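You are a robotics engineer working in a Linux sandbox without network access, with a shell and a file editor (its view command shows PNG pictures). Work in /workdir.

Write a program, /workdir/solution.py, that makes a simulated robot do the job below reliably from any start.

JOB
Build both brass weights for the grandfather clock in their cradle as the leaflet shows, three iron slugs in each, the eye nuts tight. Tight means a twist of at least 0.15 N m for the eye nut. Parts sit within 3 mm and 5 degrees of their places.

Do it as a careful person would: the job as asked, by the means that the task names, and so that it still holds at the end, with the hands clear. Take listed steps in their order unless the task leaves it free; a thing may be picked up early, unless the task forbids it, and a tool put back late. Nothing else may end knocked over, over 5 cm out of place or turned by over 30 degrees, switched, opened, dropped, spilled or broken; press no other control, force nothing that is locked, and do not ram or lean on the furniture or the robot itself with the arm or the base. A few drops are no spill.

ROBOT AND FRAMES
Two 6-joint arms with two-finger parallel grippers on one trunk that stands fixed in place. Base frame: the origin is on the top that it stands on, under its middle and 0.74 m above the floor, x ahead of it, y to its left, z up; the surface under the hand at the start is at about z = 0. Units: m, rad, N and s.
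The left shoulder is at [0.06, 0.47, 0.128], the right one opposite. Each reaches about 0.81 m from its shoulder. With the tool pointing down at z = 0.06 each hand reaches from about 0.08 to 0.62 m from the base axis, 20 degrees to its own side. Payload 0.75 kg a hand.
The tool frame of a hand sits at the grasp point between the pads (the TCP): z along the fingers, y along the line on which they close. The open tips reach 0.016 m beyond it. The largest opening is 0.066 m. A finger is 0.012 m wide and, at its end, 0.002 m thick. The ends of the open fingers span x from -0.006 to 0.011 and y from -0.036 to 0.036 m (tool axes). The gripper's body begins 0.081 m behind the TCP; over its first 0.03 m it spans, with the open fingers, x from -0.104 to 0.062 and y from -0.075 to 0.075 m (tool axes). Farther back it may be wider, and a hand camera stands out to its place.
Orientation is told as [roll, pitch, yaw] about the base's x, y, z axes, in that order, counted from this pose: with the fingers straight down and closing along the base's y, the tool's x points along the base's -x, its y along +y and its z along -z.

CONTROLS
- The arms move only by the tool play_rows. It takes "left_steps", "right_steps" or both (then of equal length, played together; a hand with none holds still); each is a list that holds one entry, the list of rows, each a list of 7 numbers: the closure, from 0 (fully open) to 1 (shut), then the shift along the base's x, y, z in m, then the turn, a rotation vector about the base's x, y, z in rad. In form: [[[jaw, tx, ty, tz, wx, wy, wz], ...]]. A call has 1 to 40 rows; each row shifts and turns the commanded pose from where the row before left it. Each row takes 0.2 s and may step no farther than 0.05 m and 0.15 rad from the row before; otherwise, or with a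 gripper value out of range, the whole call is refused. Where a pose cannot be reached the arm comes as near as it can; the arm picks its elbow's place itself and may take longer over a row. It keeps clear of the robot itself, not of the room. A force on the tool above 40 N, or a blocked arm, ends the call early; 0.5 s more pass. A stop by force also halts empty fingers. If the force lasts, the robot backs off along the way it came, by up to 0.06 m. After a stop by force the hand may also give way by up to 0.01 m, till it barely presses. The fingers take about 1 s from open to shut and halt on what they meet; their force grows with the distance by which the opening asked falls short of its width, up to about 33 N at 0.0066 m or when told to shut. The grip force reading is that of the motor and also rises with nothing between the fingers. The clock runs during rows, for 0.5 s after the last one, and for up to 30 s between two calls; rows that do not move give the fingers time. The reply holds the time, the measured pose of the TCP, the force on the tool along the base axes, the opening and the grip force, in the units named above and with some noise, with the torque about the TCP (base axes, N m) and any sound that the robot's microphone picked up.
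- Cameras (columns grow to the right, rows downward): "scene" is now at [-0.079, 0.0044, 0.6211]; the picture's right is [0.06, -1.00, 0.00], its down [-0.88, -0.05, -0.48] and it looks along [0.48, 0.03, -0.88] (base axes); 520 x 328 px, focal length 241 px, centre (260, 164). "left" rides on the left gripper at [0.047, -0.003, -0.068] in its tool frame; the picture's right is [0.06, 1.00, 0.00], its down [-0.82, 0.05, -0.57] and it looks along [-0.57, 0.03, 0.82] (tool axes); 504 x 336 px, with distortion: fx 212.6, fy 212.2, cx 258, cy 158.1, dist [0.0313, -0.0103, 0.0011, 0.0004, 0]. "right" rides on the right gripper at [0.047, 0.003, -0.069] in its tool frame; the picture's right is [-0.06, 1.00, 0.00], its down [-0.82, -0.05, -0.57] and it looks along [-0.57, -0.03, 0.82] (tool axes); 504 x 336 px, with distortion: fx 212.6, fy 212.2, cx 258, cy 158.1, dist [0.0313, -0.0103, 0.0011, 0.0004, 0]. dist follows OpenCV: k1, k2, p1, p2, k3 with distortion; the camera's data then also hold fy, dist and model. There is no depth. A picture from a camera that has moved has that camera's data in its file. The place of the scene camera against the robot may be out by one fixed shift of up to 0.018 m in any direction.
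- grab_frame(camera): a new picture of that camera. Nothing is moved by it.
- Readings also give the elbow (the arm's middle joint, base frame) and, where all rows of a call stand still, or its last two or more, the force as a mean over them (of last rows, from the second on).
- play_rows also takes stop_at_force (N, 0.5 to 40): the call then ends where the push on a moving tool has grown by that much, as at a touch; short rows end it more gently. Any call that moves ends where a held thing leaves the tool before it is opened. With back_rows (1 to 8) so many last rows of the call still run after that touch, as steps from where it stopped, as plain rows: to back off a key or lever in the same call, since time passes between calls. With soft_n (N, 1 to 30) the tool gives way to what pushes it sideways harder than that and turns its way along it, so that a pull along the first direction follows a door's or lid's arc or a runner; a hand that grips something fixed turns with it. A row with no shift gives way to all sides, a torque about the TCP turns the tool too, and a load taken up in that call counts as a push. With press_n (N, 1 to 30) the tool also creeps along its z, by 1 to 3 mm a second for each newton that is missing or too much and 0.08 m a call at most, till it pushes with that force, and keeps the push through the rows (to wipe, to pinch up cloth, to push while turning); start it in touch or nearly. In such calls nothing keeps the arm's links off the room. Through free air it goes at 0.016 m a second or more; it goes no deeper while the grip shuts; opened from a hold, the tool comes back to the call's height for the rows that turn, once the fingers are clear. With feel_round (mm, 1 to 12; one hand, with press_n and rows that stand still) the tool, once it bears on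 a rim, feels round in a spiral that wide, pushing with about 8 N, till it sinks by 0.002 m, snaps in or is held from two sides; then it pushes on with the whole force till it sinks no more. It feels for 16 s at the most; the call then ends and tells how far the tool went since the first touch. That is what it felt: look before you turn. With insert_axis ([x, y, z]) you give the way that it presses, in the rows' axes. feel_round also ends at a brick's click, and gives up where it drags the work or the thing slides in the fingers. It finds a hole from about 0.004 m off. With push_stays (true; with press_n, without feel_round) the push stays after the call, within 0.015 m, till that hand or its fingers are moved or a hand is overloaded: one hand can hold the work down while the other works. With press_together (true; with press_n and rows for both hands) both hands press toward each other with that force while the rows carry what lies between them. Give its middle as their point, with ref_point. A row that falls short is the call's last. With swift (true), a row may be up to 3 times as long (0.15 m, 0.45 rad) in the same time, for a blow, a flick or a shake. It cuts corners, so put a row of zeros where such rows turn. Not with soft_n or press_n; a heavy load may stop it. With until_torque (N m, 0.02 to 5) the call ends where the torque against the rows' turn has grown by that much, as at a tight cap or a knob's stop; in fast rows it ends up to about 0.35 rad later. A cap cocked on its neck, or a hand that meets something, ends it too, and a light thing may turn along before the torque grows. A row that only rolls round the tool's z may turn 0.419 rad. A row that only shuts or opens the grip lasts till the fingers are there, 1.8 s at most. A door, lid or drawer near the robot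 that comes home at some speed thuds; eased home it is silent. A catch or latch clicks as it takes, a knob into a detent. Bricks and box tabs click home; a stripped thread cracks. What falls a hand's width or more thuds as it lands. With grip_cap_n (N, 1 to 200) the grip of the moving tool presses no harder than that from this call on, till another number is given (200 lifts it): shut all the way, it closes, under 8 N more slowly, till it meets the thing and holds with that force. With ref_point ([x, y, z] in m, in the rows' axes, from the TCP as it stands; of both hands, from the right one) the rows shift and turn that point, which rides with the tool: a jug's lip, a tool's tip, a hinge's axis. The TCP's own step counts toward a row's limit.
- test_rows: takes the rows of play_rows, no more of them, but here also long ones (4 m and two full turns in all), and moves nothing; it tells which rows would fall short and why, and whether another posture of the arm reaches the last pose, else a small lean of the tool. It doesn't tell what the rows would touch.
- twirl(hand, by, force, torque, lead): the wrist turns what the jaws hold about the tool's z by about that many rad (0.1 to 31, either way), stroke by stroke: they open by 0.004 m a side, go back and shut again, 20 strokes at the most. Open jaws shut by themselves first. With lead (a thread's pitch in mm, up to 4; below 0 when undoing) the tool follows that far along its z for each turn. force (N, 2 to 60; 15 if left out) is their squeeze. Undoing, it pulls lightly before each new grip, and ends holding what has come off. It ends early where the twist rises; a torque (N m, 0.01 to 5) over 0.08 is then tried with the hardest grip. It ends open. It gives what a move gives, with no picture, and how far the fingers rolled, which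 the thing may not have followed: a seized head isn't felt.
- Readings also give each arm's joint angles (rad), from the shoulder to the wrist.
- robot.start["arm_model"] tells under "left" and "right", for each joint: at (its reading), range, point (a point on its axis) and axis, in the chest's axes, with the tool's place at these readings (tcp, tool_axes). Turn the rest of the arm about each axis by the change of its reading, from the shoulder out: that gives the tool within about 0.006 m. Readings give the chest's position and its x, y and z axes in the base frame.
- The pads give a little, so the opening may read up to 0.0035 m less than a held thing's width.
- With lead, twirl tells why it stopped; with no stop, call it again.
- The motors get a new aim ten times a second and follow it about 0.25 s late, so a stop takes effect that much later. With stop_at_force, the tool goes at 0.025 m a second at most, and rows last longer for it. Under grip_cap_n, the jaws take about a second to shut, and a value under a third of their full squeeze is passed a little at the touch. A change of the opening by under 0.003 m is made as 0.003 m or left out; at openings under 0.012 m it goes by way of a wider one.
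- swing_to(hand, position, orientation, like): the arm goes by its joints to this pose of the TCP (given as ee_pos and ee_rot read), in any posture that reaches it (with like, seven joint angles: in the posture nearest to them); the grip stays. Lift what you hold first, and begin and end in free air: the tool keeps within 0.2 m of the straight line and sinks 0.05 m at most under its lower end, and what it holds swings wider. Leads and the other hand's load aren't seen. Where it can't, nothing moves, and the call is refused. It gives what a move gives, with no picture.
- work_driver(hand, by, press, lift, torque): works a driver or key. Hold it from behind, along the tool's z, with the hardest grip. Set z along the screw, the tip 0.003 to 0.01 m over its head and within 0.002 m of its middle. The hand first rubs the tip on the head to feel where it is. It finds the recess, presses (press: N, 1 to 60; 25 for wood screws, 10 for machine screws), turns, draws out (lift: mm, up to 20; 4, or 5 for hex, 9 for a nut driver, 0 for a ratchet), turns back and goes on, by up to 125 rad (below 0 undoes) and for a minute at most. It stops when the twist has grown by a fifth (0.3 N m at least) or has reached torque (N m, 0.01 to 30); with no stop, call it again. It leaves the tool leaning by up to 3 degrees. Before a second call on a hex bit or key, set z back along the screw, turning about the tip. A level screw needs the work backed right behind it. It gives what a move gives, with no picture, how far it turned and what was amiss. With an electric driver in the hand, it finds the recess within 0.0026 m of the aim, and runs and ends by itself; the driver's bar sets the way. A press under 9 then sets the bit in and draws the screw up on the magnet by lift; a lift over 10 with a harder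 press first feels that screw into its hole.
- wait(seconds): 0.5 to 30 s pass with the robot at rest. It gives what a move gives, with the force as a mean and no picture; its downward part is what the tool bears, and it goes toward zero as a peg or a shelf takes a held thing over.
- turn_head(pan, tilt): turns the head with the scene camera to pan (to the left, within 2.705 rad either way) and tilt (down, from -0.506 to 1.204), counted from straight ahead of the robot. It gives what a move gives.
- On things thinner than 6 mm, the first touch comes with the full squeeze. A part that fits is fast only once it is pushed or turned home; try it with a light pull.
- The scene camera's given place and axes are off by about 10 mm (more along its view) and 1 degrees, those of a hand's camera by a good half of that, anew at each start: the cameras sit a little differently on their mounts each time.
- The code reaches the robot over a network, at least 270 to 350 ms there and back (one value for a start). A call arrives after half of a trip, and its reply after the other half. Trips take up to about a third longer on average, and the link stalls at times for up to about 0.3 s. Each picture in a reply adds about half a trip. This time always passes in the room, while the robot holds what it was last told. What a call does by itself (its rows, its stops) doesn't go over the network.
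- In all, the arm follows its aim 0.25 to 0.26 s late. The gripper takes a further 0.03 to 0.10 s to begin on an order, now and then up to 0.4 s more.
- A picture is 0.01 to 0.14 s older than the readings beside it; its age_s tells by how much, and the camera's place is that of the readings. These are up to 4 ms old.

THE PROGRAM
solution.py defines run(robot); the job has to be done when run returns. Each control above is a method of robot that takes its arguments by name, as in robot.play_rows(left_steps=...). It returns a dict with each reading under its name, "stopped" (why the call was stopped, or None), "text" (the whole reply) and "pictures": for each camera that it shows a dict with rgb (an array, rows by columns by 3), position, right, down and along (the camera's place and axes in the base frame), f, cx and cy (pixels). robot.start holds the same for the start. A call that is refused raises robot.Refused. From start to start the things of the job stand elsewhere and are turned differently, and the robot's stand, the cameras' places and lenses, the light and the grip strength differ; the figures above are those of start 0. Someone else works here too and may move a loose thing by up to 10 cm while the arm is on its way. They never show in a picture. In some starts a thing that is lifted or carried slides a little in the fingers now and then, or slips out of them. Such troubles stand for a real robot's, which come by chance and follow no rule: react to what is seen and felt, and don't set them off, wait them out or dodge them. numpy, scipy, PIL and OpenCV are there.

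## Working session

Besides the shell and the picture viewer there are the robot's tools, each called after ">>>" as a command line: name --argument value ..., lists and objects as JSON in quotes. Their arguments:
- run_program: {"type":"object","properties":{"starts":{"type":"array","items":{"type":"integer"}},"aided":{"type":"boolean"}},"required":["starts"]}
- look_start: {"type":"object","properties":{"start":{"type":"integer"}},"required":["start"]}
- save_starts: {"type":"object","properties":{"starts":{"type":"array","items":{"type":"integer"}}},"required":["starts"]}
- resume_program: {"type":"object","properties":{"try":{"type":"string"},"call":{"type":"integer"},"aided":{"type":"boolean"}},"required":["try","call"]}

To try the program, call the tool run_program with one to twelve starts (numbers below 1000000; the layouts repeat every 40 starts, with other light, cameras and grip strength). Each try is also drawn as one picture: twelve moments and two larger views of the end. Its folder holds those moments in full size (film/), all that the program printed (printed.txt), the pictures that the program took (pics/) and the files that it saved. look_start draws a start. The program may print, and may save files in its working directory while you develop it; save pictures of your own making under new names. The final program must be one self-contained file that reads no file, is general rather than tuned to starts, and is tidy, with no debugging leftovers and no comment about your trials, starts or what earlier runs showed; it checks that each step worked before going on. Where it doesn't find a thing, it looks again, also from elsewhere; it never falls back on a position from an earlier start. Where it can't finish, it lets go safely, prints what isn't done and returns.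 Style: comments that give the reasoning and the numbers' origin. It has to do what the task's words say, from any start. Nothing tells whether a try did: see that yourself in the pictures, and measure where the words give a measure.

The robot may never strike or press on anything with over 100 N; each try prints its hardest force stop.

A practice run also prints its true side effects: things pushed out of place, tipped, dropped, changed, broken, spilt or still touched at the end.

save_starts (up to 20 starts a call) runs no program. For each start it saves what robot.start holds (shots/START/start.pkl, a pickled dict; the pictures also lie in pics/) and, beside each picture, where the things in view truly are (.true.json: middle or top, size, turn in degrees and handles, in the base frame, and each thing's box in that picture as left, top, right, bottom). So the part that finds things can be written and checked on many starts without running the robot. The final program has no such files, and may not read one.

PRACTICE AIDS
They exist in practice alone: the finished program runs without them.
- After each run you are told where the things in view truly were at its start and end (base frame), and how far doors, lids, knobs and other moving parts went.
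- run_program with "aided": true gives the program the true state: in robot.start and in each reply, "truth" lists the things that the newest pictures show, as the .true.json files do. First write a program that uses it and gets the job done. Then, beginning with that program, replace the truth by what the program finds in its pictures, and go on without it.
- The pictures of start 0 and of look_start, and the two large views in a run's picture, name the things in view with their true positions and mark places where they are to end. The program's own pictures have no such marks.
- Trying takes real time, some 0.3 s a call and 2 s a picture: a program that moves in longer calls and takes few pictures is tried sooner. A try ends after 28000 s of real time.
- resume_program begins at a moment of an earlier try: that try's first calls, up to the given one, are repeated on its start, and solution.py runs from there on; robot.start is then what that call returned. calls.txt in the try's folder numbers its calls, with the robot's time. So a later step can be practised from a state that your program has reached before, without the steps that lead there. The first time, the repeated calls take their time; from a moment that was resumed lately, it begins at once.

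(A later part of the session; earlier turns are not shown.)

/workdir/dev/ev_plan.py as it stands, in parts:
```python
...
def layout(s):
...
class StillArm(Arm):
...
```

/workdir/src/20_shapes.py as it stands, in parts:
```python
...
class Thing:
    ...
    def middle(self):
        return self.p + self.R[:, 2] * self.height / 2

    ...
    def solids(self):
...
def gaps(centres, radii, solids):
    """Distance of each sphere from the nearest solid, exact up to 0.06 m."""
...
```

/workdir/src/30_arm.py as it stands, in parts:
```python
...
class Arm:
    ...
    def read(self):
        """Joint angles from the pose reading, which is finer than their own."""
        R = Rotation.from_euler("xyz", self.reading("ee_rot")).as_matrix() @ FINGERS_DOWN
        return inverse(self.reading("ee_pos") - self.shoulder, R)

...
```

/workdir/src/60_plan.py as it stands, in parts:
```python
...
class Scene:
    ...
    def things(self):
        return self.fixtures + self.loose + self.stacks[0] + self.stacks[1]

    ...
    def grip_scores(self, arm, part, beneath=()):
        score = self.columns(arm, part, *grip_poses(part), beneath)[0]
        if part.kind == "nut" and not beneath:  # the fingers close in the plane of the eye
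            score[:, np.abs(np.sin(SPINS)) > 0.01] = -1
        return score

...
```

```bash
cd /workdir; cat src/30_arm.py src/40_view.py
```

```text
# ---------------------------------------------------------------------- arms
# What is wrong with an arm's readings, anew at each start: the offsets of the
# six joints, the shift and tilt of its base, and the shift and turn of its
# camera's mount. These are the spreads that the task's description allows.
ERROR_SPREAD = np.r_[rad([1.5, 0.6, 0.6, 3, 3, 3]), [0.006] * 3, [0.005] * 2,
                     [0.005] * 3, [0.008] * 3]
# Measured from how far each joint trails its command: its stiffness (N m/rad),
# its friction (rad), and the part of the arm's weight that the motors leave
# uncarried, as a force at the wrist (N).
STIFFNESS = np.array([43, 265, 227, 10, 37, 10.0])
FRICTION = np.array([3, 6, 4, 1, 1, 1]) * 1e-3
UNCARRIED = 10.0
PARK = np.array([0, -0.7, 1.9, 0, 1.8, 0])  # folded up high on the arm's own side


def camera_pose(picture):
    u, _, v = np.linalg.svd(np.array([picture[k] for k in ("right", "down", "along")]).T)
    return np.array(picture["position"], float), u @ v


class Arm:
    """One arm. Poses and joint angles are the true ones unless named 'read'."""

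    def __init__(self, robot, side):
        self.robot, self.side, self.reply = robot, side, robot.start
        self.shoulder = np.array([0.06, 0.47 if side == "left" else -0.47, 0.128])
        self.errors = np.zeros(len(ERROR_SPREAD))
        self.jaw, self.held = 0.0, None
        _, _, p, R = links(self.read)
        eye, axes = camera_pose(robot.start["pictures"][side])
        self.mount = (eye - p - self.shoulder) @ R, R.T @ axes
        self.anchor()

    def reading(self, name):
        return np.array(self.reply[f"{self.side}_{name}"], float)

    @property
    def read(self):
        """Joint angles from the pose reading, which is finer than their own."""
        R = Rotation.from_euler("xyz", self.reading("ee_rot")).as_matrix() @ FINGERS_DOWN
        return inverse(self.reading("ee_pos") - self.shoulder, R)

    @property
    def q(self):
        return self.read + self.errors[:6]

    def base(self, errors=None):
        errors = self.errors if errors is None else errors
        return self.shoulder + errors[6:9], turn(0, errors[9]) @ turn(1, errors[10])

    def pose(self, q=None):
        origin, axes = self.base()
        _, _, p, R = links(self.q if q is None else q)
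        return origin + p @ axes.T, axes @ R

    def joints(self, p, R):
        origin, axes = self.base()
        return inverse((p - origin) @ axes, axes.T @ R)

    def camera(self, read, errors=None):
        """The camera's true place and axes at these joint readings."""
        errors = self.errors if errors is None else errors
        origin, axes = self.base(errors)
        _, _, p, R = links(read + errors[:6])
        return (origin + (p + R @ (self.mount[0] + errors[11:14])) @ axes.T,
                axes @ R @ from_rotvec(errors[14:17]) @ self.mount[1])

    def spheres(self, q, in_tool):
        """Centres (..., n, 3) and radii: the spheres given in the tool frame,
        then seven for the forearm and three for the upper arm."""
        origin, axes = self.base()
        elbow, wrist, p, R = links(q)
        along = np.linspace(0.15, 1, 7)[:, None]
        centres = np.concatenate([p[..., None, :] + in_tool[:, :3] @ np.swapaxes(R, -1, -2),
                                  wrist[..., None, :] + along * (elbow - wrist)[..., None, :],
                                  elbow[..., None, :] * (1 - along[:3])], -2)
        return origin + centres @ axes.T, np.r_[in_tool[:, 3], [0.042] * 7, [0.05] * 3]

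    def in_tool(self):
        """Spheres for the hand as it is now and for what it holds."""
        hand = hand_spheres(float(self.reading("opening")))
        return np.vstack([hand, self.held.spheres()]) if self.held else hand

    def anchor(self):
        """Rows are steps from the commanded pose, which no reading tells.
        Commanding the present pose makes it known without moving the arm."""
        self.command = self.read
        self.reply = self.robot.swing_to(
            hand=self.side, position=self.reading("ee_pos").tolist(),
            orientation=self.reading("ee_rot").tolist(),
            like=self.reading("joint angles").tolist())
        self.goal, self.trim, self.sliding = self.q, np.zeros(6), np.zeros(6)

    def play(self, rows, **options):
        for i in range(0, len(rows), 40):
            steps = [[[self.jaw, *map(float, row)] for row in rows[i:i + 40]]]
            self.reply = self.robot.play_rows(**{f"{self.side}_steps": steps}, **options)
            if self.reply["stopped"]:
                reason = self.reply["stopped"]
                self.anchor()
                raise Trouble(f"the {self.side} arm was stopped: {reason}")

    def follow(self, path):
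        """Pass through these joint angles, one a row. Each command leads its
        joint by the sag and by the friction in the way that the joint slides."""
        if not np.isfinite(path).all():
            raise Trouble(f"a pose is out of the {self.side} arm's reach")
        load = WEIGHT[self.held.kind] if self.held else 0.0
        rows, before = [], self.q
        for q in path:
            change, before = q - before, q
            self.sliding += (np.sign(change) - self.sliding) * np.minimum(np.abs(change) / 0.012, 1)
            _, wrist, p, _ = links(q + 1e-6 * np.eye(7, 6))
            energy = UNCARRIED * wrist[:, 2] + load * p[:, 2]
            sag = (energy[:6] - energy[6]) / 1e-6 / STIFFNESS
            command = q - self.errors[:6] + sag + FRICTION * self.sliding + self.trim
            _, _, p, R = links(np.array([self.command, command]))
            step = np.r_[p[1] - p[0], to_rotvec(R[1] @ R[0].T)]
            n = int(max(norm(step[:3]) / 0.049, norm(step[3:]) / 0.149)) + 1
            rows += [step / n] * n
            self.command = command
        self.goal = path[-1]
        self.play(rows + [np.zeros(6)])

    def swing(self, corners):
        """Go through free air on straight lines in joint space, easing in and
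        out of every corner, and more slowly with a part in the hand."""
        path, start = [], self.q
        for end in corners:
            line = start + np.linspace(0, 1, 41)[:, None] * (end - start)
            p, R = self.pose(line)
            cost = np.maximum(norm(np.diff(p, axis=0), axis=1) / 0.045,
                              rotation_angle(R[1:], R[:-1]) / 0.14)
            cost = np.r_[0, np.cumsum(np.maximum(cost, np.abs(end - start).max() / 40 / 0.14))]
            pace = np.r_[0.3, 0.7, np.ones(int(cost[-1] * (1.4 if self.held else 1))), 0.5, 0.2]
            share = np.interp(np.cumsum(pace) / pace.sum() * cost[-1], cost, np.linspace(0, 1, 41))
            path += list(start + share[:, None] * (end - start))
            start = end
        self.trim = np.zeros(6)
        self.follow(np.array(path))

    def glide(self, p, R=None, step=0.02, gain=1.0):
        """Move straight from where the tool has got to, which also takes out
        what it trailed by. A gain under 1 damps the sideways correction, since
        the joints stick and slip."""
        R = self.pose(self.goal)[1] if R is None else R
        p0, R0 = self.pose()
        shift, twist = (p - p0) * [gain, gain, 1], gain * to_rotvec(R @ R0.T)
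        n = int(max(norm(shift) / step, norm(twist) / 0.1)) + 1
        share = np.arange(1, n + 1)[:, None] / n
        self.trim = self.trim + self.goal - self.q
        self.follow(self.joints(p0 + share * shift, from_rotvec(share * twist) @ R0))

    def roll(self, angle):
        """Turn the last joint alone; such rows may be 0.419 rad long."""
        n = int(abs(angle) / 0.41) + 1
        row = np.r_[0, 0, 0, links(self.command)[3][:, 2] * angle / n]
        self.command = self.command + angle * np.eye(6)[5]
        self.goal = self.goal + angle * np.eye(6)[5]
        self.play([row] * n + [np.zeros(6)])

    def set_jaw(self, closure, **options):
        self.jaw = float(closure)
        self.play([np.zeros(6)], **options)

    def photograph(self):
        """A picture, and the joint readings that belong to it."""
        picture = self.robot.grab_frame(camera=self.side)["pictures"][self.side]
        eye, axes = camera_pose(picture)
        R = axes @ self.mount[1].T
        return picture, inverse(eye - R @ self.mount[0] - self.shoulder, R)


# ------------------------------------------------------------------ pictures
def ramp(x, zero, one):
    return np.clip((x - zero) / (one - zero), 0, 1)


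def sample(image, uv):
    """The image at pixel places of any shape; zero outside of it."""
    flat = np.nan_to_num(uv, nan=-9).astype(np.float32).reshape(-1, uv.shape[-2], 2)
    values = cv2.remap(image, flat, None, cv2.INTER_LINEAR)
    return values.reshape(uv.shape[:-1] + image.shape[2:])


def colours(rgb):
    """Log ratios of green to red and to blue, which shadows leave unchanged,
    and the green itself."""
    red, green, blue = cv2.split(cv2.GaussianBlur(rgb.astype(np.float32), (0, 0), 0.8) + 4)
    return np.log(green / red), np.log(green / blue), green


class Lens:
    """What stays the same in one hand camera's pictures, learnt from a few of
    them: the green table's colour, and the pixels that the open fingers hide."""

    def __init__(self, pictures):
        planes = [colours(picture["rgb"]) for picture in pictures]
        greens = [(a > 0.08) & (a + b > 0.3) & (b < 0.6) & (g > 35) for a, b, g in planes]
        self.table = [np.median(np.concatenate([plane[i][m][::7] for plane, m in zip(planes, greens)]))
                      for i in range(3)]
        shown = sum(cv2.blur(np.hypot(a - self.table[0], b - self.table[1]), (5, 5)) < 0.06
                    for a, b, _ in planes)
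        fingers = ndimage.binary_opening(np.pad(shown < 1, 5, "edge"), iterations=2)
        self.free = ~ndimage.binary_dilation(fingers, iterations=5)[5:-5, 5:-5]


class View:
    """One picture of a hand camera: where it was taken, and how much each pixel
    looks like each material."""

    def __init__(self, arm, picture, read):
        self.arm, self.read = arm, read
        self.focal = np.array([picture["f"], picture.get("fy", picture["f"])])
        self.centre = np.array([picture["cx"], picture["cy"]])
        self.distortion = np.array(picture.get("dist", np.zeros(5)), float)
        self.rgb, self.eye, self.axes = picture["rgb"], *arm.camera(read)
        a, b, green = colours(self.rgb)
        a, b = a - arm.lens.table[0], b - arm.lens.table[1]
        # Against the table at (0, 0), grey lies at (-0.2, -0.2), wood at
        # (-0.5, 0.1) and brass, even where it mirrors the table, above b = 0.5.
        table = ramp(a, -0.14, -0.06) * ramp(b, -0.16, -0.08) * ramp(b, 0.3, 0.18)
        seen = (table > 0.9) & arm.lens.free
        self.level = np.median(green[seen]) if seen.mean() > 0.03 else arm.lens.table[2]
        light = green / self.level
        brass = ramp(b + 0.4 * a, 0.1, 0.3)
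        # A slug's flank takes on the table's green, but at half the light of
        # the shadow beside it.
        dark = ramp(light, 0.54, 0.4)
        grey = ramp(a + b, -0.12, -0.26) * ramp(light, 1.35, 1.05)
        looks = {"table": table * (1 - dark), "brass": brass, "hole": dark, "free": 1.0,
                 "wood": ramp(a, -0.34, -0.42) * (1 - brass) * ramp(light, 0.25, 0.4),
                 "iron": np.maximum(grey, dark * ramp(b, 0.25, 0.12)) * ramp(a, -0.38, -0.28)}
        self.maps = {name: (255 * value * arm.lens.free).astype(np.uint8) for name, value in looks.items()}

    def looks(self, material, uv):
        return sample(self.maps[material], uv) / np.float32(255)

    def project(self, points):
        local = (points - self.eye) @ self.axes
        x, y = (local[..., i] / np.maximum(local[..., 2], 1e-6) for i in (0, 1))
        r2 = x * x + y * y
        r2 = np.where(r2 < 2.8, r2, np.nan)  # beyond the picture's corners
        k1, k2, p1, p2, k3 = self.distortion
        radial = 1 + r2 * (k1 + r2 * (k2 + r2 * k3))
        return self.centre + self.focal * np.stack(
            [x * radial + 2 * p1 * x * y + p2 * (r2 + 2 * x * x),
             y * radial + 2 * p2 * x * y + p1 * (r2 + 2 * y * y)], -1)

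    def rays(self, uv):
        """Directions in the camera's own axes."""
        flat = cv2.undistortPoints(((uv - self.centre) / self.focal).reshape(-1, 1, 2),
                                   np.eye(3), self.distortion)[:, 0]
        return unit(np.c_[flat, np.ones(len(flat))])

    def shows(self, point, reach=0.75):
        return norm(point - self.eye) < reach and self.looks("free", self.project(point[None]))[0] > 0.5

    def sensitivity(self):
        """How the camera shifts and turns with each of the arm's errors (6 x 17)."""
        eye, axes = self.arm.camera(self.read)
        poses = [self.arm.camera(self.read, self.arm.errors + 1e-5 * row)
                 for row in np.eye(len(ERROR_SPREAD))]
        return np.array([np.r_[e - eye, to_rotvec(R @ axes.T)] for e, R in poses]).T / 1e-5

    def outline(self, thing):
        """For each material of a thing: points on its outline in this view,
        three pixels apart, and the outward normals there in the picture."""
        hulls = []
        for material, corners in thing.pieces():
            local = (corners - self.eye) @ self.axes
            if local[:, 2].min() > 0.01:
                flat = self.focal * local[:, :2] / local[:, 2:]
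                loop = cv2.convexHull(flat.astype(np.float32), returnPoints=False)[:, 0]
                loop = np.r_[loop, loop[0]]
                side = np.diff(flat[loop], axis=0)
                hulls.append((material, corners[loop], flat[loop[:-1]], side,
                              unit(side[:, ::-1] * [1, -1])))
        outlines = []
        for hull in hulls:
            material, corners, flat, side, normals = hull
            length = np.r_[0, np.cumsum(norm(side, axis=1))]
            place = np.interp(np.arange(0.5, length[-1], max(3, length[-1] / 150)),
                              length, np.arange(len(length)))
            i, share = place.astype(int), (place % 1)[:, None]
            keep = np.ones(len(i), bool)
            for other in hulls:
                if other is not hull and other[0] == material:
                    offsets = (flat[i] + share * side[i])[:, None] - other[2]
                    keep &= (offsets * other[4]).sum(-1).max(1) > 1.5
            points = corners[i] + share * (corners[i + 1] - corners[i])
            keep &= self.looks("free", self.project(points)) > 0.99
            if keep.any():
                outlines.append((material, points[keep], normals[i][keep]))
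        return outlines

    def edges(self, material, points, normals, reach):
        """Search along each normal for the step from this material to another.
        Gives how far out it lies in pixels, and its strength from 0 to 1."""
        out = np.arange(-reach - 2, reach + 2.1, 0.5)
        uv = self.project(points)[:, None] + normals[:, None] * out[:, None]
        along = (normals[:, ::-1] * [1, -1])[:, None]
        profile = sum(sample(self.rgb, uv + k * along).astype(np.float32) for k in (-1, 0, 1)) / 3
        step = norm(profile[:, 6:-2] - profile[:, 2:-6], axis=2) / self.level
        free = self.looks("free", uv)
        fitting = free[:, :-8] * free[:, 8:]
        if material != "steel":  # the rod only mirrors what is round it
            alike = self.looks(material, uv)
            fitting = fitting * ramp(np.maximum(alike[:, :-8], alike[:, 2:-6]) - alike[:, 8:], 0.1, 0.5)
        rows = np.arange(len(uv))
        nearness = 1 - 0.3 * (out[4:-4] / reach)**2
        best = np.clip((np.sqrt(step) * fitting * nearness).argmax(1), 1, step.shape[1] - 2)
        for _ in range(2):
            best = np.clip(best + np.argmax([step[rows, best + k] for k in (-1, 0, 1)], 0) - 1,
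                           1, step.shape[1] - 2)
        before, peak, after = (step[rows, best + k] for k in (-1, 0, 1))
        shift = np.clip((after - before) / (2 * (2 * peak - before - after) + 1e-6), -1, 1)
        strength = ramp(peak, 0.06, 0.2) * fitting[rows, best] * (peak >= np.maximum(before, after))
        return out[4:-4][best] + 0.5 * shift, strength
```

```bash
cd /workdir; cat src/50_find.py
```

```text
# ------------------------------------------------------- fitting and finding
# How far a thing may be from where it is thought to be: shifts, then turns.
ON_TABLE = np.array([0.02, 0.02, 0, 0, 0, 0.5])


def fit(views, things, reaches, spread=ON_TABLE, pointing=0.001, calibrate=False):
    """Move things until their outlines lie on the edges in the pictures, by
    robust Gauss-Newton steps. Each camera may also point wrong by a little
    (rad); with calibrate, the errors of the arms are fitted as well. A spread
    is given for all things or for each. Gives what remains of each spread."""
    arms = list(dict.fromkeys(view.arm for view in views)) if calibrate else []
    spread = np.broadcast_to(spread, (len(things), 6))
    scale = np.concatenate([spread.ravel(), [pointing] * 3 * len(views)] + [ERROR_SPREAD] * len(arms))
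    first_view, first_arm = spread.size, spread.size + 3 * len(views)
    state = np.zeros(len(scale))
    for k, arm in enumerate(arms):
        state[first_arm + 17 * k:][:17] = arm.errors / ERROR_SPREAD
    sensitivities = [view.sensitivity() for view in views] if calibrate else []
    for reach in reaches:
        blocks = []
        for v, view in enumerate(views):
            for t, thing in enumerate(things):
                if norm(thing.middle - view.eye) > 0.6:
                    continue
                for material, points, normals in view.outline(thing):
                    miss, strength = view.edges(material, points, normals, reach)
                    moved = view.project(points[:, None] + 1e-5 * np.eye(4, 3))
                    rate = np.nan_to_num(((moved[:, :3] - moved[:, 3:]) * normals[:, None]).sum(-1) / 1e-5)
                    camera = -np.c_[rate, np.cross(points - view.eye, rate)]
                    rows = np.c_[rate, np.cross(points - thing.middle, rate), camera[:, 3:]]
                    index = np.r_[6 * t:6 * t + 6, first_view + 3 * v:first_view + 3 * v + 3]
                    if calibrate:
                        rows = np.c_[rows, camera @ sensitivities[v]]
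                        index = np.r_[index, first_arm + 17 * arms.index(view.arm) + np.arange(17)]
                    blocks.append((index, rows * scale[index], miss, strength))
        step = np.zeros(len(scale))
        for width in (reach, reach / 2, reach / 4):
            matrix, vector = np.eye(len(scale)), -state
            for index, rows, miss, strength in blocks:
                weighted = rows.T * (strength / (1 + ((miss - rows @ step[index]) / width)**2))
                matrix[np.ix_(index, index)] += weighted @ rows
                vector[index] += weighted @ miss
            step = np.linalg.solve(matrix, vector)
        state = state + step
        for thing, motion in zip(things, (step * scale)[:first_view].reshape(-1, 6)):
            twist = from_rotvec(motion[3:])
            thing.p = thing.middle + motion[:3] + twist @ (thing.p - thing.middle)
            thing.R = twist @ thing.R
        for k, arm in enumerate(arms):
            arm.errors = (state * scale)[first_arm + 17 * k:][:17]
        for view, twist in zip(views, (state * scale)[first_view:first_arm].reshape(-1, 3)):
            view.eye, axes = view.arm.camera(view.read)
            view.axes = from_rotvec(twist) @ axes
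    return (np.sqrt(np.diag(np.linalg.inv(matrix))) * scale)[:first_view].reshape(-1, 6)


def landmarks(view):
    """Slugs, discs and nuts that stand free on the green in a picture: a class
    number, the height of their middle, and the ray to it."""
    found = []
    for material in ("iron", "brass"):
        mask = cv2.morphologyEx(np.uint8(view.maps[material] > 127), cv2.MORPH_CLOSE, np.ones((5, 5)))
        mask = cv2.morphologyEx(mask, cv2.MORPH_OPEN, np.ones((3, 3)))
        for contour in cv2.findContours(mask, cv2.RETR_EXTERNAL, cv2.CHAIN_APPROX_NONE)[0]:
            hull = cv2.convexHull(contour)
            moments = cv2.moments(hull)
            if moments["m00"] < 60:
                continue
            middle = np.array([moments["m10"], moments["m01"]]) / moments["m00"]
            around = contour[:, 0] + 5 * unit(contour[:, 0] - middle)
            ray = view.rays(middle)[0]
            down = -(view.axes @ ray)[2]
            if down < 0.45 or view.looks("free", around).mean() < 0.95 or view.looks("table", around).mean() < 0.5:
                continue
            area = moments["m00"] * ray[2]**3 * ((view.eye[2] - 0.015) / down / view.focal[0])**2
            if material == "iron" and 0.0012 < area < 0.004:
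                found.append((0, 0.021, *ray))
            elif material == "brass" and 0.0012 < area < 0.0036:
                found.append((1, 0.014, *ray))
            elif material == "brass" and 0.0003 < area < 0.0012:
                found.append((2, 0.007, *ray))
    return np.array(found).reshape(-1, 5)


def align_landmarks(views, arms):
    """Rough calibration: change the arms' errors until each landmark falls on
    one spot of the table from all views. Marks of one class attract each other
    within a width that shrinks from the errors' size to a few millimetres.
    Gives the share of the marks that have found a partner."""
    marks = [landmarks(view) for view in views]
    sensitivities = [view.sensitivity() * ERROR_SPREAD for view in views]
    source = np.repeat(np.arange(len(views)), [len(m) for m in marks])
    kind = np.concatenate(marks)[:, 0]
    related = (kind[:, None] == kind) & (source[:, None] != source)
    for width in np.geomspace(0.035, 0.004, 24):
        spots, rates = [], []
        for view, mark, sensitivity in zip(views, marks, sensitivities):
            rays = mark[:, 2:] @ view.axes.T
            reach = rays * ((mark[:, 1] - view.eye[2]) / rays[:, 2])[:, None]
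            moved = sensitivity[:3].T + np.cross(sensitivity[3:].T, reach[:, None])
            rate = np.zeros((len(mark), len(arms), 17, 2))
            rate[:, arms.index(view.arm)] = moved[..., :2] - moved[..., 2:] * (rays[:, :2] / rays[:, 2:])[:, None]
            spots.append((view.eye + reach)[:, :2])
            rates.append(rate.reshape(len(mark), 17 * len(arms), 2))
        spots, rates = np.concatenate(spots), np.concatenate(rates)
        pull = related * np.exp(-((spots[:, None] - spots)**2).sum(-1) / (2 * width**2))
        weight = pull / (pull.sum(1, keepdims=True) + 0.1)
        laplacian = (np.diag((weight + weight.T).sum(1)) - weight - weight.T) / width**2
        state = np.concatenate([arm.errors / ERROR_SPREAD for arm in arms])
        matrix = np.eye(len(state)) + sum(rates[..., i].T @ laplacian @ rates[..., i] for i in (0, 1))
        vector = state + sum(rates[..., i].T @ laplacian @ spots[:, i] for i in (0, 1))
        for arm, errors in zip(arms, (state - np.linalg.solve(matrix, vector)).reshape(-1, 17)):
            arm.errors = errors * ERROR_SPREAD
        for view in views:
            view.eye, view.axes = view.arm.camera(view.read)
    return (pull.max(1) > 0.5).mean()


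def support(views, thing):
    """How well the pictures bear a thing out: a count of the outline points
    that lie on an edge less those that show table, and the same as a share.
    Points that something else hides count for nothing."""
    good = bad = 0.0
    for view in views:
        if norm(thing.middle - view.eye) < 0.6:
            for material, points, normals in view.outline(thing):
                miss, strength = view.edges(material, points, normals, 2)
                hit = strength * np.exp(-(miss / 1.6)**4)
                uv = view.project(points)
                wrong = view.looks("table", uv - 2.5 * normals)
                if material != "steel":
                    wrong = wrong + 0.5 * view.looks(material, uv + 2.5 * normals)
                good, bad = good + hit.sum(), bad + (wrong * (1 - hit)).sum()
    return good - bad, (good - bad) / (good + bad + 5)


CELL = 0.004
GRID = np.dstack([*np.meshgrid(np.arange(-0.3, 0.9, CELL), np.arange(-0.75, 0.75, CELL), indexing="ij"),
                  np.zeros((300, 375))])


def plan_of(views, height):
    """A level slice through the scene: for each material, the share of the
    views that show it at each cell. A view in which something else is in the
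    way counts for little."""
    votes = {name: np.zeros(GRID.shape[:2]) for name in ("table", "brass", "iron", "wood", "free")}
    for view in views:
        uv = view.project(GRID + height * UP)
        near = norm(GRID - view.eye, axis=-1) < min(0.65, 3 * view.eye[2])
        for name in votes:
            votes[name] += near * view.looks(name, uv)
    free, table = votes.pop("free"), votes["table"]
    plan = {name: count / (0.8 * (count + table * (name != "table")) + 0.2 * free + 0.3)
            for name, count in votes.items()}
    return plan | {"seen": free}


def find_block(kind, inside, around, yaws):
    """The best place for a block's footprint: on 'inside', within 'around'."""
    half = PIECES[kind][0][1].max(0)
    offsets = np.dstack(np.mgrid[-70:71, -70:71]) * CELL
    best = -np.inf, None
    for yaw in yaws:
        over = (np.abs(offsets @ turn(2, yaw)[:2, :2]) - half[:2]).max(-1)
        body, border = over < 0, (over > 0.004) & (over < 0.024)
        score = (cv2.filter2D(inside, -1, body / body.sum(), borderType=cv2.BORDER_CONSTANT)
                 + cv2.filter2D(around, -1, border / border.sum(), borderType=cv2.BORDER_CONSTANT))
        if score.max() > best[0]:
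            best = score.max(), Thing(kind, GRID.reshape(-1, 3)[score.argmax()], turn(2, yaw))
    return best


def find_fixtures(views):
    """The cradle, the parts board and the leaflet, or Trouble."""
    plan = plan_of(views, 0.02)
    wood, fixtures = plan["wood"], []
    for kind, yaws in (("cradle", np.arange(-30, 31, 5)), ("board", np.arange(-90, 90, 6))):
        score, thing = find_block(kind, wood, plan["table"] - plan["wood"], rad(yaws))
        if score < 1:
            raise Trouble(f"the {kind} was not found")
        fit(views, [thing], (7, 5, 3, 2))
        wood = wood - 2 * (thing.solids()[0].distance(GRID) < 0.01)
        fixtures.append(thing)
    # The leaflet stands behind the cradle, on the one large patch where no
    # view shows table.
    table = ramp(plan_of(views, 0.0)["table"], 0.1, 0.4)
    ahead = GRID[..., 0] - fixtures[0].p[0]
    zone = (ahead > 0.05) & (ahead < 0.45) & (np.abs(GRID[..., 1]) < 0.5)
    score, leaflet = find_block("leaflet", zone * (1 - table), table, rad(np.arange(-20, 21, 2)))
    if score < 1:
        raise Trouble("the leaflet was not found")
    return fixtures + [leaflet]


# How parts come to rest: the tilt of their axis, how far up it the middle of
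# what touches the table is, and the headings worth trying. The usual ways come
# first, then those of a part that has tipped over or fallen.
RESTING = [[("slug", 0, 0.02, [0]), ("shell", 0, 0.01, [0]), ("top", 0, 0.01, [0]),
            ("spindle", 0, 0.018, [0]), ("nut", 103, 0.018, range(0, 360, 30))],
           [("spindle", 33, 0.014, range(0, 360, 15)), ("spindle", 100, 0.014, range(0, 360, 12)),
            ("slug", 90, 0.021, range(0, 180, 30)), ("shell", 90, 0.069, range(0, 180, 15)),
            ("nut", 0, 0.01, range(0, 180, 45)), ("top", 180, 0.01, [0])]]


def resting(kind, spot, tilt, up_axis, azimuth):
    thing = Thing(kind, np.zeros(3), turn(2, azimuth) @ turn(1, tilt))
    lowest = min(corners[:, 2].min() for _, corners in thing.pieces())
    thing.p = (spot - up_axis * thing.R[:, 2]) * [1, 1, 0] - lowest * UP
    return thing


def identify(views, spot, material, area):
    """The part that best explains a patch of brass or iron, or None."""
    views = sorted((view for view in views if view.shows(spot, 0.6)), key=lambda view: norm(view.eye - spot))[:8]
    best, count, share = None, 0, 0
    for ways in RESTING:
        guesses = [resting(kind, spot, rad(tilt), up_axis, rad(azimuth))
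                   for kind, tilt, up_axis, azimuths in ways for azimuth in azimuths
                   if PIECES[kind][0][0] == material and (area < 0.0016 if kind == "nut" else area > 0.0007)]
        for guess in guesses:
            fit(views, [guess], (6, 4), pointing=0.0003)
        for guess in sorted(guesses, key=lambda guess: -support(views, guess)[0])[:3]:
            fit(views, [guess], (4, 3, 2), pointing=0.0003)
            if support(views, guess)[0] > count:
                best, (count, share) = guess, support(views, guess)
        if share > 0.75:
            break
    return best if share > 0.45 and count > 30 else None


def find_parts(views, known):
    """All parts on the table that these views show, but for the known things."""
    plan, parts = plan_of(views, 0.011), []
    points = GRID + 0.011 * UP
    solids = solids_of(known) + MAST
    clear = gaps(points, np.zeros(1), solids + [post(0.06, y, 0.09, 0.1) for y in (-0.47, 0.47)]) > 0.002
    clear &= (plan["seen"] > 1.5) & (ndimage.uniform_filter(plan["table"], 30) > 0.25)
    for material in ("brass", "iron"):
        patches = ndimage.binary_fill_holes(clear & (plan[material] > 0.5))
        while True:
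            density = ndimage.gaussian_filter(patches * 1.0, 0.014 / CELL)
            if density.max() < 0.12:
                break
            labels, _ = ndimage.label(patches)
            peak = np.unravel_index((density * patches).argmax(), density.shape)
            patch = labels == labels[peak]
            near = patch & (norm(GRID - GRID[peak], axis=-1) < 0.04)
            part = identify(views, GRID[near].mean(0), material, near.sum() * CELL**2)
            if part is None and patch.sum() > 1.3 * near.sum():
                part = identify(views, GRID[patch].mean(0), material, patch.sum() * CELL**2)
            if part is not None and gaps(part.spheres()[:, :3], np.zeros(1), solids).min() > 0.004:
                parts.append(part)
                solids += part.solids()
                patches &= gaps(points, np.zeros(1), part.solids()) > 0.008
            patches &= ~near | (norm(GRID - GRID[peak], axis=-1) > 0.03)
    return parts


def calibrate(views, fixtures, parts):
    """Fine calibration on the cradle, the board and the standing parts. From
    afar the thin brass discs show only their bright face, so their height is
    left a little free."""
    things = fixtures[:2] + [part for part in parts if part.upright]
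    spread = [ON_TABLE + 0.002 * np.eye(6)[2] * (thing.kind in ("top", "spindle")) for thing in things]
    fit(views, things, (6, 4, 3, 2, 2), spread, calibrate=True)
    for part in parts:
        part.p[2] *= not part.upright
```

```bash
cd /workdir; cat src/60_plan.py; cat dev/hooks.py dev/ev_plan.py
```

```text
# ------------------------------------------------------------------ planning
# For each part: its width where it is gripped, and the grips as (tilt of the
# fingers from its axis, height on the axis, how far beyond the TCP that lies).
# Slugs are taken at a slant so that the rod passes in front of the hand, the
# flat tops and nuts with the very fingertips.
WIDTH = {"spindle": 0.005, "slug": 0.048, "shell": 0.055, "top": 0.056, "nut": 0.02}
GRIPS = {"spindle": [(tilt, 0.09, 0.004) for tilt in (40, 52, 64, -52)],
         "slug": [(32, 0.026, 0.002), (42, 0.026, 0.002), (51, 0.027, 0.003), (59, 0.031, 0.003),
                  (-48, 0.027, 0.003)],
         "shell": [(tilt, 0.115, 0.003) for tilt in (15, 32, 45, 58, -48)],
         "top": [(tilt, 0.0105, 0.011) for tilt in (0, 18, 32, 42)],
         "nut": [(tilt, 0.0075, 0.0105) for tilt in (60, 74, -60, -74)]}
SPINS = rad(np.arange(0, 360, 10))
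ALWAYS_GOOD = 1.0  # the score of a pose with ample room all round


def pre_opening(kind):
    return min(WIDTH[kind] + 0.024, FULL_OPENING)


def grip_poses(part):
    """Tool poses (grips x spins) that hold a part where it is."""
    tilt, height, beyond = np.array(GRIPS[part.kind]).T[..., None]
    R = part.R @ attitude(SPINS, rad(tilt))
    return part.p + height[..., None] * part.R[:, 2] - beyond[..., None] * R[..., 2], R


def own_gap(centres, radii):
    """Room between a hand and its own upper arm."""
    apart = norm(centres[..., :-10, None, :] - centres[..., None, -3:, :], axis=-1)
    return (apart - radii[:-10, None] - radii[-3:]).min((-1, -2))


def arm_gap(centres, radii, other):
    """Room between spheres and the other arm as it stands."""
    theirs, sizes = other.spheres(other.q, other.in_tool())
    square = (centres**2).sum(-1)[..., None] + (theirs**2).sum(-1) - 2 * centres @ theirs.T
    return (np.sqrt(np.maximum(square, 0)) - sizes).min(-1) - radii


class Scene:
    """What is known to be on the table."""

    def __init__(self, fixtures, loose):
        self.fixtures, self.loose = fixtures, loose
        self.cradle = fixtures[0]
        self.stacks = [[], []]
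        self.doubtful = []  # room kept free round a part that has gone missing

    def seat(self, index, height=0.0):
        return self.cradle.p + self.cradle.R[:, 1] * SOCKET_OFFSET * (2 * index - 1) + height * UP

    def things(self):
        return self.fixtures + self.loose + self.stacks[0] + self.stacks[1]

    def obstacles(self, without=()):
        # The window sill runs along behind the leaflet.
        sill = Solid(self.cradle.p + [0.65, 0, 0], (0.2, 2, 0.22))
        things = [thing for thing in self.things() if thing not in without]
        return solids_of(things) + MAST + ARM_BASES + [sill] + self.doubtful

    def columns(self, arm, part, p, R, beneath=()):
        """Judge tool poses that hold a part at rest on the table or on a stack.
        The hand comes straight down to such a pose and leaves straight up, both
        with the part and without. Gives a score, positive where this can be
        done, and the rise after which the arm is free to swing."""
        shape, p, R = p.shape[:-1], p.reshape(-1, 3), R.reshape(-1, 3, 3)
        score, rise = np.full(len(p), -1.0), np.zeros(len(p))
        can = (range_left(arm.joints(p, R)) > 0) & (np.abs(R[:, 2, 1]) < 0.3)
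        if can.any():
            p, R = p[can], R[can]
            least = np.maximum(top_of([part, *beneath]) + 0.028 - p[:, 2],
                               max(top_of(beneath) + 0.024 - part.p[2], 0.04))
            rises = np.c_[least[:, None] * np.linspace(0, 1, 6), least[:, None] + [0.03, 0.06, 0.1]]
            q = arm.joints(p[:, None] + rises[..., None] * UP, R[:, None])
            others, own = self.obstacles([part, *beneath]), [TABLE] + solids_of([part, *beneath])
            room = []
            for opening, heights in ((pre_opening(part.kind), slice(0, 5)), (FULL_OPENING, slice(5, 9))):
                centres, radii = arm.spheres(np.nan_to_num(q[:, heights]), hand_spheres(opening))
                close = gaps(centres, radii, own)
                close[..., :FINGER_SPHERES] += 0.02  # the fingers have to come near
                close[..., :FINGER_SPHERES][close[..., :FINGER_SPHERES] < 0.0185] = -1
                room.append(np.minimum(np.minimum(close, gaps(centres, radii, others)).min(-1),
                                       own_gap(centres, radii)))
            room = np.hstack(room)
            carried = part.spheres()
            lifted = gaps(carried[:, :3] + rises[..., None, None] * UP, carried[:, 3], others).min(-1)
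            free = (room > 0.018) & (lifted > 0.012) & (np.arange(9) >= 5)
            first, rows = free.argmax(1), np.arange(len(p))
            quality = np.minimum((room - 0.005) / 0.013, range_left(q) / 0.2)
            worst = np.minimum.accumulate(quality, 1)[rows, first]
            # Of equal poses, those with the forearm least rolled move most evenly.
            score[can] = np.where(free.any(1), np.minimum(worst, ALWAYS_GOOD)
                                  * (1 - 0.08 * np.abs(np.nan_to_num(q[:, 0, 3]))), -1)
            rise[can] = rises[rows, first]
        return score.reshape(shape), rise.reshape(shape)

    def grip_scores(self, arm, part, beneath=()):
        score = self.columns(arm, part, *grip_poses(part), beneath)[0]
        if part.kind == "nut" and not beneath:  # the fingers close in the plane of the eye
            score[:, np.abs(np.sin(SPINS)) > 0.01] = -1
        return score

    def fitting_scores(self, arm, kind, index, height):
        return self.grip_scores(arm, Thing(kind, self.seat(index, height), self.cradle.R),
                                [self.cradle] * (kind == "spindle") + self.stacks[index])

    def staging_spots(self, table):
        """Free places on the table before the robot, the most open first."""
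        spots = GRID[::10, ::10][table[::10, ::10]]
        spots = spots[(np.abs(spots[:, 0] - 0.28) < 0.24) & (np.abs(spots[:, 1]) < 0.36)]
        room = gaps(spots + 0.015 * UP, np.zeros(1), self.obstacles())
        order = np.argsort(0.1 * np.abs(spots[:, 1]) - np.minimum(room, 0.08))
        return spots[order[room[order] > 0.048]]

    def route(self, arm, other, goal):
        """Corners of a way in joint space, from a small random road map whose
        edges are only checked when a shortest way uses them."""
        start, in_tool, solids = arm.q, arm.in_tool(), self.obstacles() + [TABLE]
        ends, axes = arm.pose(np.array([start, goal]))

        def room(q):
            centres, radii = arm.spheres(q, in_tool)
            gap = np.minimum(gaps(centres, radii, solids), arm_gap(centres, radii, other) - 0.02)
            return np.minimum(gap.min(-1), own_gap(centres, radii) + 0.02)

        def lean(R):
            return np.arccos(np.clip((R @ arm.held.R[:, 2])[..., 2], -1, 1))

        def passable(q):
            """The arm may begin and end in a tight place if it gains room from
            there. A heavy part is kept near upright, so as not to swivel."""
            p, R = arm.pose(q)
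            wanted = (end_room - 0.003 + 0.2 * norm(p[:, None] - ends, axis=-1)).min(-1)
            good = room(q) > np.minimum(wanted, 0.03)
            if arm.held and arm.held.kind != "nut":
                good &= lean(R) < max(rad(30), lean(axes).max() + rad(10))
            return good

        def passable_edge(a, b):
            return passable(a + np.linspace(0, 1, int(np.abs(b - a).max() / 0.035) + 3)[:, None] * (b - a)).all()

        end_room = room(np.array([start, goal]))
        if passable_edge(start, goal):
            return [goal]
        random = np.random.default_rng(0)
        for count in (200, 700):
            like = random.integers(2, size=count)
            spread = random.uniform(0, 1, count)
            waist = np.array([start[0], goal[0]])
            about = turn(2, spread * (waist[1 - like] - waist[like] + random.normal(0, 0.3, count)))
            p = arm.shoulder + (about @ (ends[like] - arm.shoulder)[..., None])[..., 0]
            p += random.uniform(0, 0.2, (count, 1)) * UP
            p -= (random.uniform(0, 1, count)**2 * 0.4)[:, None] * (p - arm.shoulder) * [1, 1, 0]
            nodes = arm.joints(p, turn(2, spread * random.normal(0, 0.5, count)) @ about @ axes[like])
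            nodes = np.vstack([nodes, PARK, nodes + spread[:, None] * (PARK - nodes)])
            nodes = nodes[range_left(nodes) > 0]
            nodes = np.vstack([start, goal, nodes[passable(nodes)][:count // 3]])
            cost = norm((nodes[:, None] - nodes) * [1, 1, 1, 0.5, 0.5, 0.3], axis=-1) + 0.15
            checked = set()
            while len(checked) < count:
                length, before = dijkstra(cost, indices=0, return_predecessors=True)
                if not np.isfinite(length[1]):
                    break
                way = [1]
                while way[0] != 0:
                    way.insert(0, before[way[0]])
                for edge in zip(way, way[1:]):
                    if edge not in checked:
                        checked.add(edge)
                        if not passable_edge(*nodes[list(edge)]):
                            cost[edge] = cost[edge[::-1]] = np.inf
                            break
                else:
                    return list(nodes[way[1:]])
        return None

    def viewpoints(self, arm, other, points, elevations, distances, subjects=()):
        """Joint angles from which a hand camera sees these points, with the
        direction of sight and a score. The points come to lie just beyond the
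        fingertips in the picture, 20 degrees from the tool's z."""
        azimuth, elevation, distance = (g.ravel() for g in np.meshgrid(SPINS, rad(elevations), distances))
        sight = heading(azimuth) * np.cos(elevation)[:, None] - np.sin(elevation)[:, None] * UP
        eye = points.mean(0) - distance[:, None] * sight
        R = attitude(azimuth, rad(70) - elevation)
        q = arm.joints(eye - R @ arm.mount[0], R)
        can = range_left(q) > 0.02
        q, eye, sight, distance = q[can], eye[can], sight[can], distance[can]
        centres, radii = arm.spheres(q, hand_spheres(FULL_OPENING))
        room = np.minimum(gaps(centres, radii, self.obstacles() + [TABLE]),
                          arm_gap(centres, radii, other) - 0.03).min(-1)
        room = np.minimum(room, own_gap(centres, radii) + 0.02)
        rays = points[:, None] + np.linspace(0.2, 0.9, 12)[:, None] * (eye[:, None, None] - points[:, None])
        clear = np.minimum(gaps(rays, np.zeros(1), self.obstacles(subjects)), arm_gap(rays, 0, other))
        shown = ramp(clear.min(-1), 0.0, 0.01).mean(-1)
        score = shown * ramp(room, 0.02, 0.03) * np.sqrt(min(distances) / distance)
        good = (score > 0.2) & (shown > 0.6)
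        return q[good], sight[good], score[good]


def match_grips(pick, put, part, into_socket):
    """Scores for carrying a part with each grip and spin. A round part can be
    put down facing any way. A spindle fits its socket in four ways only, and as
    long as its boss has not been seen it should be possible to meet any."""
    if not into_socket:
        reach = put.max(1, keepdims=True)
    else:
        quarters = put.reshape(len(put), 4, -1).max(1)
        if part.yaw_known:
            reach = np.tile(np.minimum(quarters, np.roll(quarters, 1, 1)), 4)
        else:
            reach = np.maximum(quarters, 0).mean(1, keepdims=True)
    return np.minimum(pick, reach) * (1 + 0.1 * np.maximum(pick, reach))


# ---- dev only
import pickle, time, traceback
np.set_printoptions(precision=4, suppress=True, linewidth=220)
class Recorder:
    def __init__(s, robot):
        s.robot, s.start, s.Refused = robot, robot.start, robot.Refused
        s.last = robot.start; s.n = 0; s.pics = []; s.truth = robot.start.get('truth'); s.tag = ''
    def __getattr__(s, name):
        def call(**kw):
            r = getattr(s.robot, name)(**kw); s.n += 1
            if r.get('truth') is not None: s.truth = r['truth']
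            if name == 'grab_frame':
                P = dict(r['pictures'][kw['camera']]); P['png'] = cv2.imencode('.png', P.pop('rgb'))[1]
                s.pics.append(dict(side=kw['camera'], P=P, call=s.n, tag=s.tag, truth=r.get('truth'), reply={k: v for k, v in s.last.items() if k not in ('pictures', 'text', 'truth', 'arm_model')}))
            else: s.last = r
            return r
        return call
    def save(s, **extra):
        st = {k: v for k, v in s.start.items() if k != 'pictures'}
        st['pictures'] = {c: {k: v for k, v in P.items() if k != 'rgb'} for c, P in s.start.get('pictures', {}).items()}
        pickle.dump(dict(start=st, pics=s.pics, **extra), open('log.pkl', 'wb'))
exec(open('dev/load.py').read())
sys.path.insert(0,'.'); from tools_truth import things as tt
import json,re,os
def layout(s):
    T=[true_thing(t) for t in tt(s)]
    for d in glob.glob('runs/0[2-9][6-9]_start*')+glob.glob('runs/0[3-9]*_start*'):
        if int(d.split('start')[1])%40==s and os.path.exists(d+'/log.pkl') and sum(t.kind in WEIGHT for t in T)<14:
            U=[true_thing(t) for t in truths(pickle.load(open(d+'/log.pkl','rb'))['pics'][:24])]
            if len(U)>len(T): T=U
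    b=[t for t in T if t.kind=='board']
    if not b: return None
    c=b[0].p-[.11,.28,0]; c=np.r_[np.round((c[0]-.03)/.05)*.05+.03,np.round((c[1]-.03)/.05)*.05+.03,0]
    lf=[t for t in T if t.kind=='leaflet'] or [Thing('leaflet',c+[.29,0,0])]
    return Scene([Thing('cradle',c),b[0],lf[0]],[t for t in T if t.kind in WEIGHT])
class StillArm(Arm):
    def __init__(s,side):
        s.side=side; s.shoulder=np.array([.06,.47 if side=='left' else -.47,.128]); s.errors=np.zeros(17); s.held=None; s._q=PARK.copy(); s.mount=(np.array([.047,0,-.0685]),None); s.op=.066
    q=property(lambda s:s._q)
    def reading(s,n): return s.op
if __name__=='__main__':
  for s in map(int,sys.argv[1:]) if sys.argv[1:] else range(40):
    S=layout(s)
    if S is None: print(s,'none'); continue
    arms=[StillArm('left'),StillArm('right')]; out=[]; t0=time.time(); n=len(S.loose)
    for kind,h in STEPS:
        todo=[0,1]
        while todo:
            P=[p for p in S.loose if p.kind==kind]
            put={(a,i):S.fitting_scores(a,kind,i,h) for a in arms for i in todo}; pick={(a,p):S.grip_scores(a,p) for a in arms for p in P}
            opts=[(match_grips(pick[a,p],put[a,i],p,kind=='spindle').max(),a,p,i) for a in arms for p in P for i in todo]
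            best={i:max([o for o in opts if o[3]==i],key=lambda o:o[0],default=(-1,None,None,i)) for i in todo}
            good=[o for o in best.values() if o[0]>0.15]
            if good: v,a,p,i=min(good,key=lambda o:o[0]); out.append(a.side[0].upper()+'%d'%min(9,v*10))
            else:
                i=todo[0]; pv=max(put[a,i].max() for a in arms); kv,p=max([(pick[a,p].max(),p) for a in arms for p in P],key=lambda o:o[0],default=(9,None))
                out.append('~'+('PUT%.1f'%pv if pv<.15 else '')+('PICK%.1f'%kv if kv<.15 else '')+'~')
            if p: S.loose.remove(p)
            S.stacks[i].append(Thing(kind,S.seat(i,h))); todo.remove(i)
        out.append('|')
    print(s,S.cradle.p[:2],n,''.join(out),round(time.time()-t0,1))
```

View /workdir/start0/pics/000_scene.png

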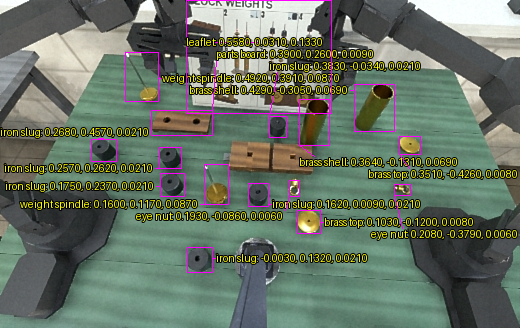

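```bash
cd /workdir; cat dev/load.py; cat solution.py | tail -60; cat tools_truth.py
```

```text
import sys,glob,pickle,time
for f in sorted(glob.glob('/workdir/src/*.py')): exec(compile(open(f).read(),f,'exec'))
np.set_printoptions(precision=4,suppress=True,linewidth=220)
class Fake:
    def __init__(s,start): s.start=start
    def swing_to(s,**kw): return s.start
def load(d):
    L=pickle.load(open(d+'/log.pkl','rb')); rob=Fake(L['start']); arms={s:Arm(rob,s) for s in('left','right')}
    for e in L['pics']:
        e['P']['rgb']=cv2.imdecode(e['P']['png'],1); a=arms[e['side']]
        eye,axes=camera_pose(e['P']); R=axes@a.mount[1].T; e['read']=inverse(eye-R@a.mount[0]-a.shoulder,R); e['arm']=a
    return L,arms
def truths(pics):
    T=[]
    for e in pics:
        for t in e['truth'] or []:
            if not any(o['name']==t['name'] and norm(np.array(o['centre'])-t['centre'])<0.005 for o in T): T.append(t)
    return T
KIND={'weight spindle':'spindle','iron slug':'slug','brass shell':'shell','brass top':'top','eye nut':'nut'}
def tile(ims,cols,name,scale=1):
    h=max(m.shape[0] for m in ims); w=max(m.shape[1] for m in ims); W=np.zeros(((len(ims)+cols-1)//cols*h,cols*w,3),np.uint8)
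    for i,m in enumerate(ims): W[i//cols*h:i//cols*h+m.shape[0],i%cols*w:i%cols*w+m.shape[1]]=m if m.ndim==3 else m[...,None]
    cv2.imwrite('/workdir/pics/'+name+'.png',cv2.resize(W[...,::-1],None,fx=scale,fy=scale,interpolation=cv2.INTER_AREA if scale<1 else cv2.INTER_CUBIC))
def views_of(L,arms,n=24):
    for s,a in arms.items(): a.lens=Lens([e['P'] for e in L['pics'][:n] if e['side']==s])
    return [View(e['arm'],e['P'],e['read']) for e in L['pics'][:n]]
def true_thing(t):
    k=KIND.get(t['name']) or {'parts board':'board','leaflet':'leaflet'}[t['name']]; c=np.array(t['centre']); y=rad(t['yaw'])
    if k in('board','leaflet'): return Thing(k,c*[1,1,0],turn(2,y+np.pi/2))
    R=turn(2,y)@turn(0,rad(t['tilt']))
    if k=='nut': R=R@turn(2,np.pi/2)
    th=Thing(k,c,R); th.p=c-R[:,2]*th.height/2
    if t['tilt']==0 and abs(th.p[2])<0.002: th.p[2]=0
    return th
def draw(v,things,s=1,reach=0):
    m=cv2.resize(v.rgb,None,fx=s,fy=s,interpolation=cv2.INTER_CUBIC)
    for t in things:
        for mat,X,n in v.outline(t):
            uv=v.project(X)
            if reach: d,w=v.edges(mat,X,n,reach)
            for i,u in enumerate(uv):
                cv2.circle(m,tuple(np.int32(((u+.5)*s-.5)*16)),8,(255,0,255),-1,cv2.LINE_AA,4)
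                if reach and w[i]>0.3: cv2.circle(m,tuple(np.int32(((u+n[i]*d[i]+.5)*s-.5)*16)),8,(0,255,255),-1,cv2.LINE_AA,4)
    return m[::-1,::-1].copy()
def classes(v):
    M=v.maps; m=np.zeros(v.rgb.shape)
    for k,c in (('table',(0,.45,0)),('brass',(1,1,0)),('wood',(.8,.2,0)),('iron',(.3,.4,1))): m+=M[k][...,None]*np.array(c)
    m[M['free']==0]=70
    return np.clip(m,0,255).astype(np.uint8)[::-1,::-1].copy()
def true_calibration(L,arms,V,rough=True):
    if rough: align_landmarks(V,list(arms.values()))
    T=[true_thing(t) for t in truths(L['pics'][:len(V)])]; T=[t for t in T if t.kind in('slug','shell','top') or t.kind=='spindle' and t.upright]
    P=[t.p.copy() for t in T]
    fit(V,T,(9,7,5,4),spread=np.array([.01,.01,0,0,0,0]),calibrate=True)
    for r in ((6,4),(3,),(2,2)):
        for t,p in zip(T,P): t.p=p.copy()
        fit(V,T,r,spread=np.array([.0002,.0002,0,0,0,0]),calibrate=True)
    return T
        p0, R0 = self.pose()
        shift, twist = (p - p0) * [gain, gain, 1], gain * to_rotvec(R @ R0.T)
        n = int(max(norm(shift) / step, norm(twist) / 0.1)) + 1
        share = np.arange(1, n + 1)[:, None] / n
        self.trim = self.trim + self.goal - self.q
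        self.follow(self.joints(p0 + share * shift, from_rotvec(share * twist) @ R0))

    def roll(self, angle):
        """Turn the last joint alone; such rows may be 0.419 rad long."""
        n = int(abs(angle) / 0.41) + 1
        row = np.r_[0, 0, 0, links(self.command)[3][:, 2] * angle / n]
        self.command = self.command + angle * np.eye(6)[5]
        self.goal = self.goal + angle * np.eye(6)[5]
        self.play([row] * n + [np.zeros(6)])

    def set_jaw(self, closure, **options):
        self.jaw = float(closure)
        self.play([np.zeros(6)], **options)

    def photograph(self):
        """A picture, and the joint readings that belong to it."""
        picture = self.robot.grab_frame(camera=self.side)["pictures"][self.side]
        eye, axes = camera_pose(picture)
        R = axes @ self.mount[1].T
        return picture, inverse(eye - R @ self.mount[0] - self.shoulder, R)


# ---- dev only
import pickle, time, traceback
np.set_printoptions(precision=4, suppress=True, linewidth=220)
class Recorder:
    def __init__(s, robot):
        s.robot, s.start, s.Refused = robot, robot.start, robot.Refused
        s.last = robot.start; s.n = 0; s.pics = []; s.truth = robot.start.get('truth'); s.tag = ''
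    def __getattr__(s, name):
        def call(**kw):
            r = getattr(s.robot, name)(**kw); s.n += 1
            if r.get('truth') is not None: s.truth = r['truth']
            if name == 'grab_frame':
                P = dict(r['pictures'][kw['camera']]); P['png'] = cv2.imencode('.png', P.pop('rgb'))[1]
                s.pics.append(dict(side=kw['camera'], P=P, call=s.n, tag=s.tag, truth=r.get('truth'), reply={k: v for k, v in s.last.items() if k not in ('pictures', 'text', 'truth', 'arm_model')}))
            else: s.last = r
            return r
        return call
    def save(s, **extra):
        st = {k: v for k, v in s.start.items() if k != 'pictures'}
        st['pictures'] = {c: {k: v for k, v in P.items() if k != 'rgb'} for c, P in s.start.get('pictures', {}).items()}
        pickle.dump(dict(start=st, pics=s.pics, **extra), open('log.pkl', 'wb'))
SURVEY = [(0.25, 0.2, 0.24, -120, 30), (0.15, 0.55, 0.33, -105, -15), (0.55, 0.35, 0.33, -150, -30), (0.15, 0.1, 0.28, 120, -45), (0.35, 0.3, 0.33, -165, -45), (0.2, 0.15, 0.28, -150, -45), (0.25, 0.35, 0.28, -105, -45), (0.1, 0.05, 0.24, -15, -15), (0.3, 0.25, 0.33, 90, 0), (0.6, 0.4, 0.33, 120, -45), (0.35, 0.3, 0.33, 75, -15), (0.35, 0.3, 0.33, 45, 15)]
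def run(robot):
    robot=Recorder(robot); arms=[Arm(robot,s) for s in('left','right')]; err=[]
    try:
        for a in arms:
            p,R=a.pose(); a.swing([a.joints(np.r_[p[:2],max(p[2],0.27)],R),PARK])
        for a,m in zip(arms,(1,-1)):
            for x,y,z,az,t in SURVEY:
                q=a.joints(np.array([x,m*y,z]),attitude(rad(m*az),rad(t))); a.swing([q]); a.photograph(); err.append(a.pose()[0]-a.pose(q)[0])
            a.swing([PARK])
        print('arrival',np.mean(err,0)*1000,np.std(err,0)*1000,robot.last['clock'])
    finally: robot.save()
import json, pickle, numpy as np
def things(s):
    out=[]
    for c in ('scene','left','right'):
        t=json.load(open(f'/workdir/shots/{s}/pics/000_{c}.true.json'))
        for th in t['things']:
            if not any(o['name']==th['name'] and np.allclose(o['centre'],th['centre'],atol=2e-3) for o in out): out.append(th)
    return out
```

```bash
cd /workdir; cat > dev/ev_left.py <<'EOF'
exec(open('dev/ev_plan.py').read().split("if __name__")[0])
for s in range(40):
    S=layout(s)
    if S is None: continue
    arms=[StillArm('left'),StillArm('right')]
    for kind in ('spindle','slug','shell','top'):
        P=[p for p in S.loose if p.kind==kind]
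        while P:
            sc={p:max(S.grip_scores(a,p).max() for a in arms) for p in P}
            ok=[p for p in P if sc[p]>0.15]
            if not ok:
                for p in P:
                    near=sorted([(round(float(gaps(p.middle[None],np.zeros(1),t.solids())[0]),3),t.kind) for t in S.things() if t is not p])[:2]
                    print(s,kind,p.p[:2],round(sc[p],2),'cradle',S.cradle.p[:2],near)
                ok=P[:]
            for p in ok: P.remove(p); S.loose.remove(p)
EOF
OMP_NUM_THREADS=1 python dev/ev_left.py
```

```text
(no output)
```

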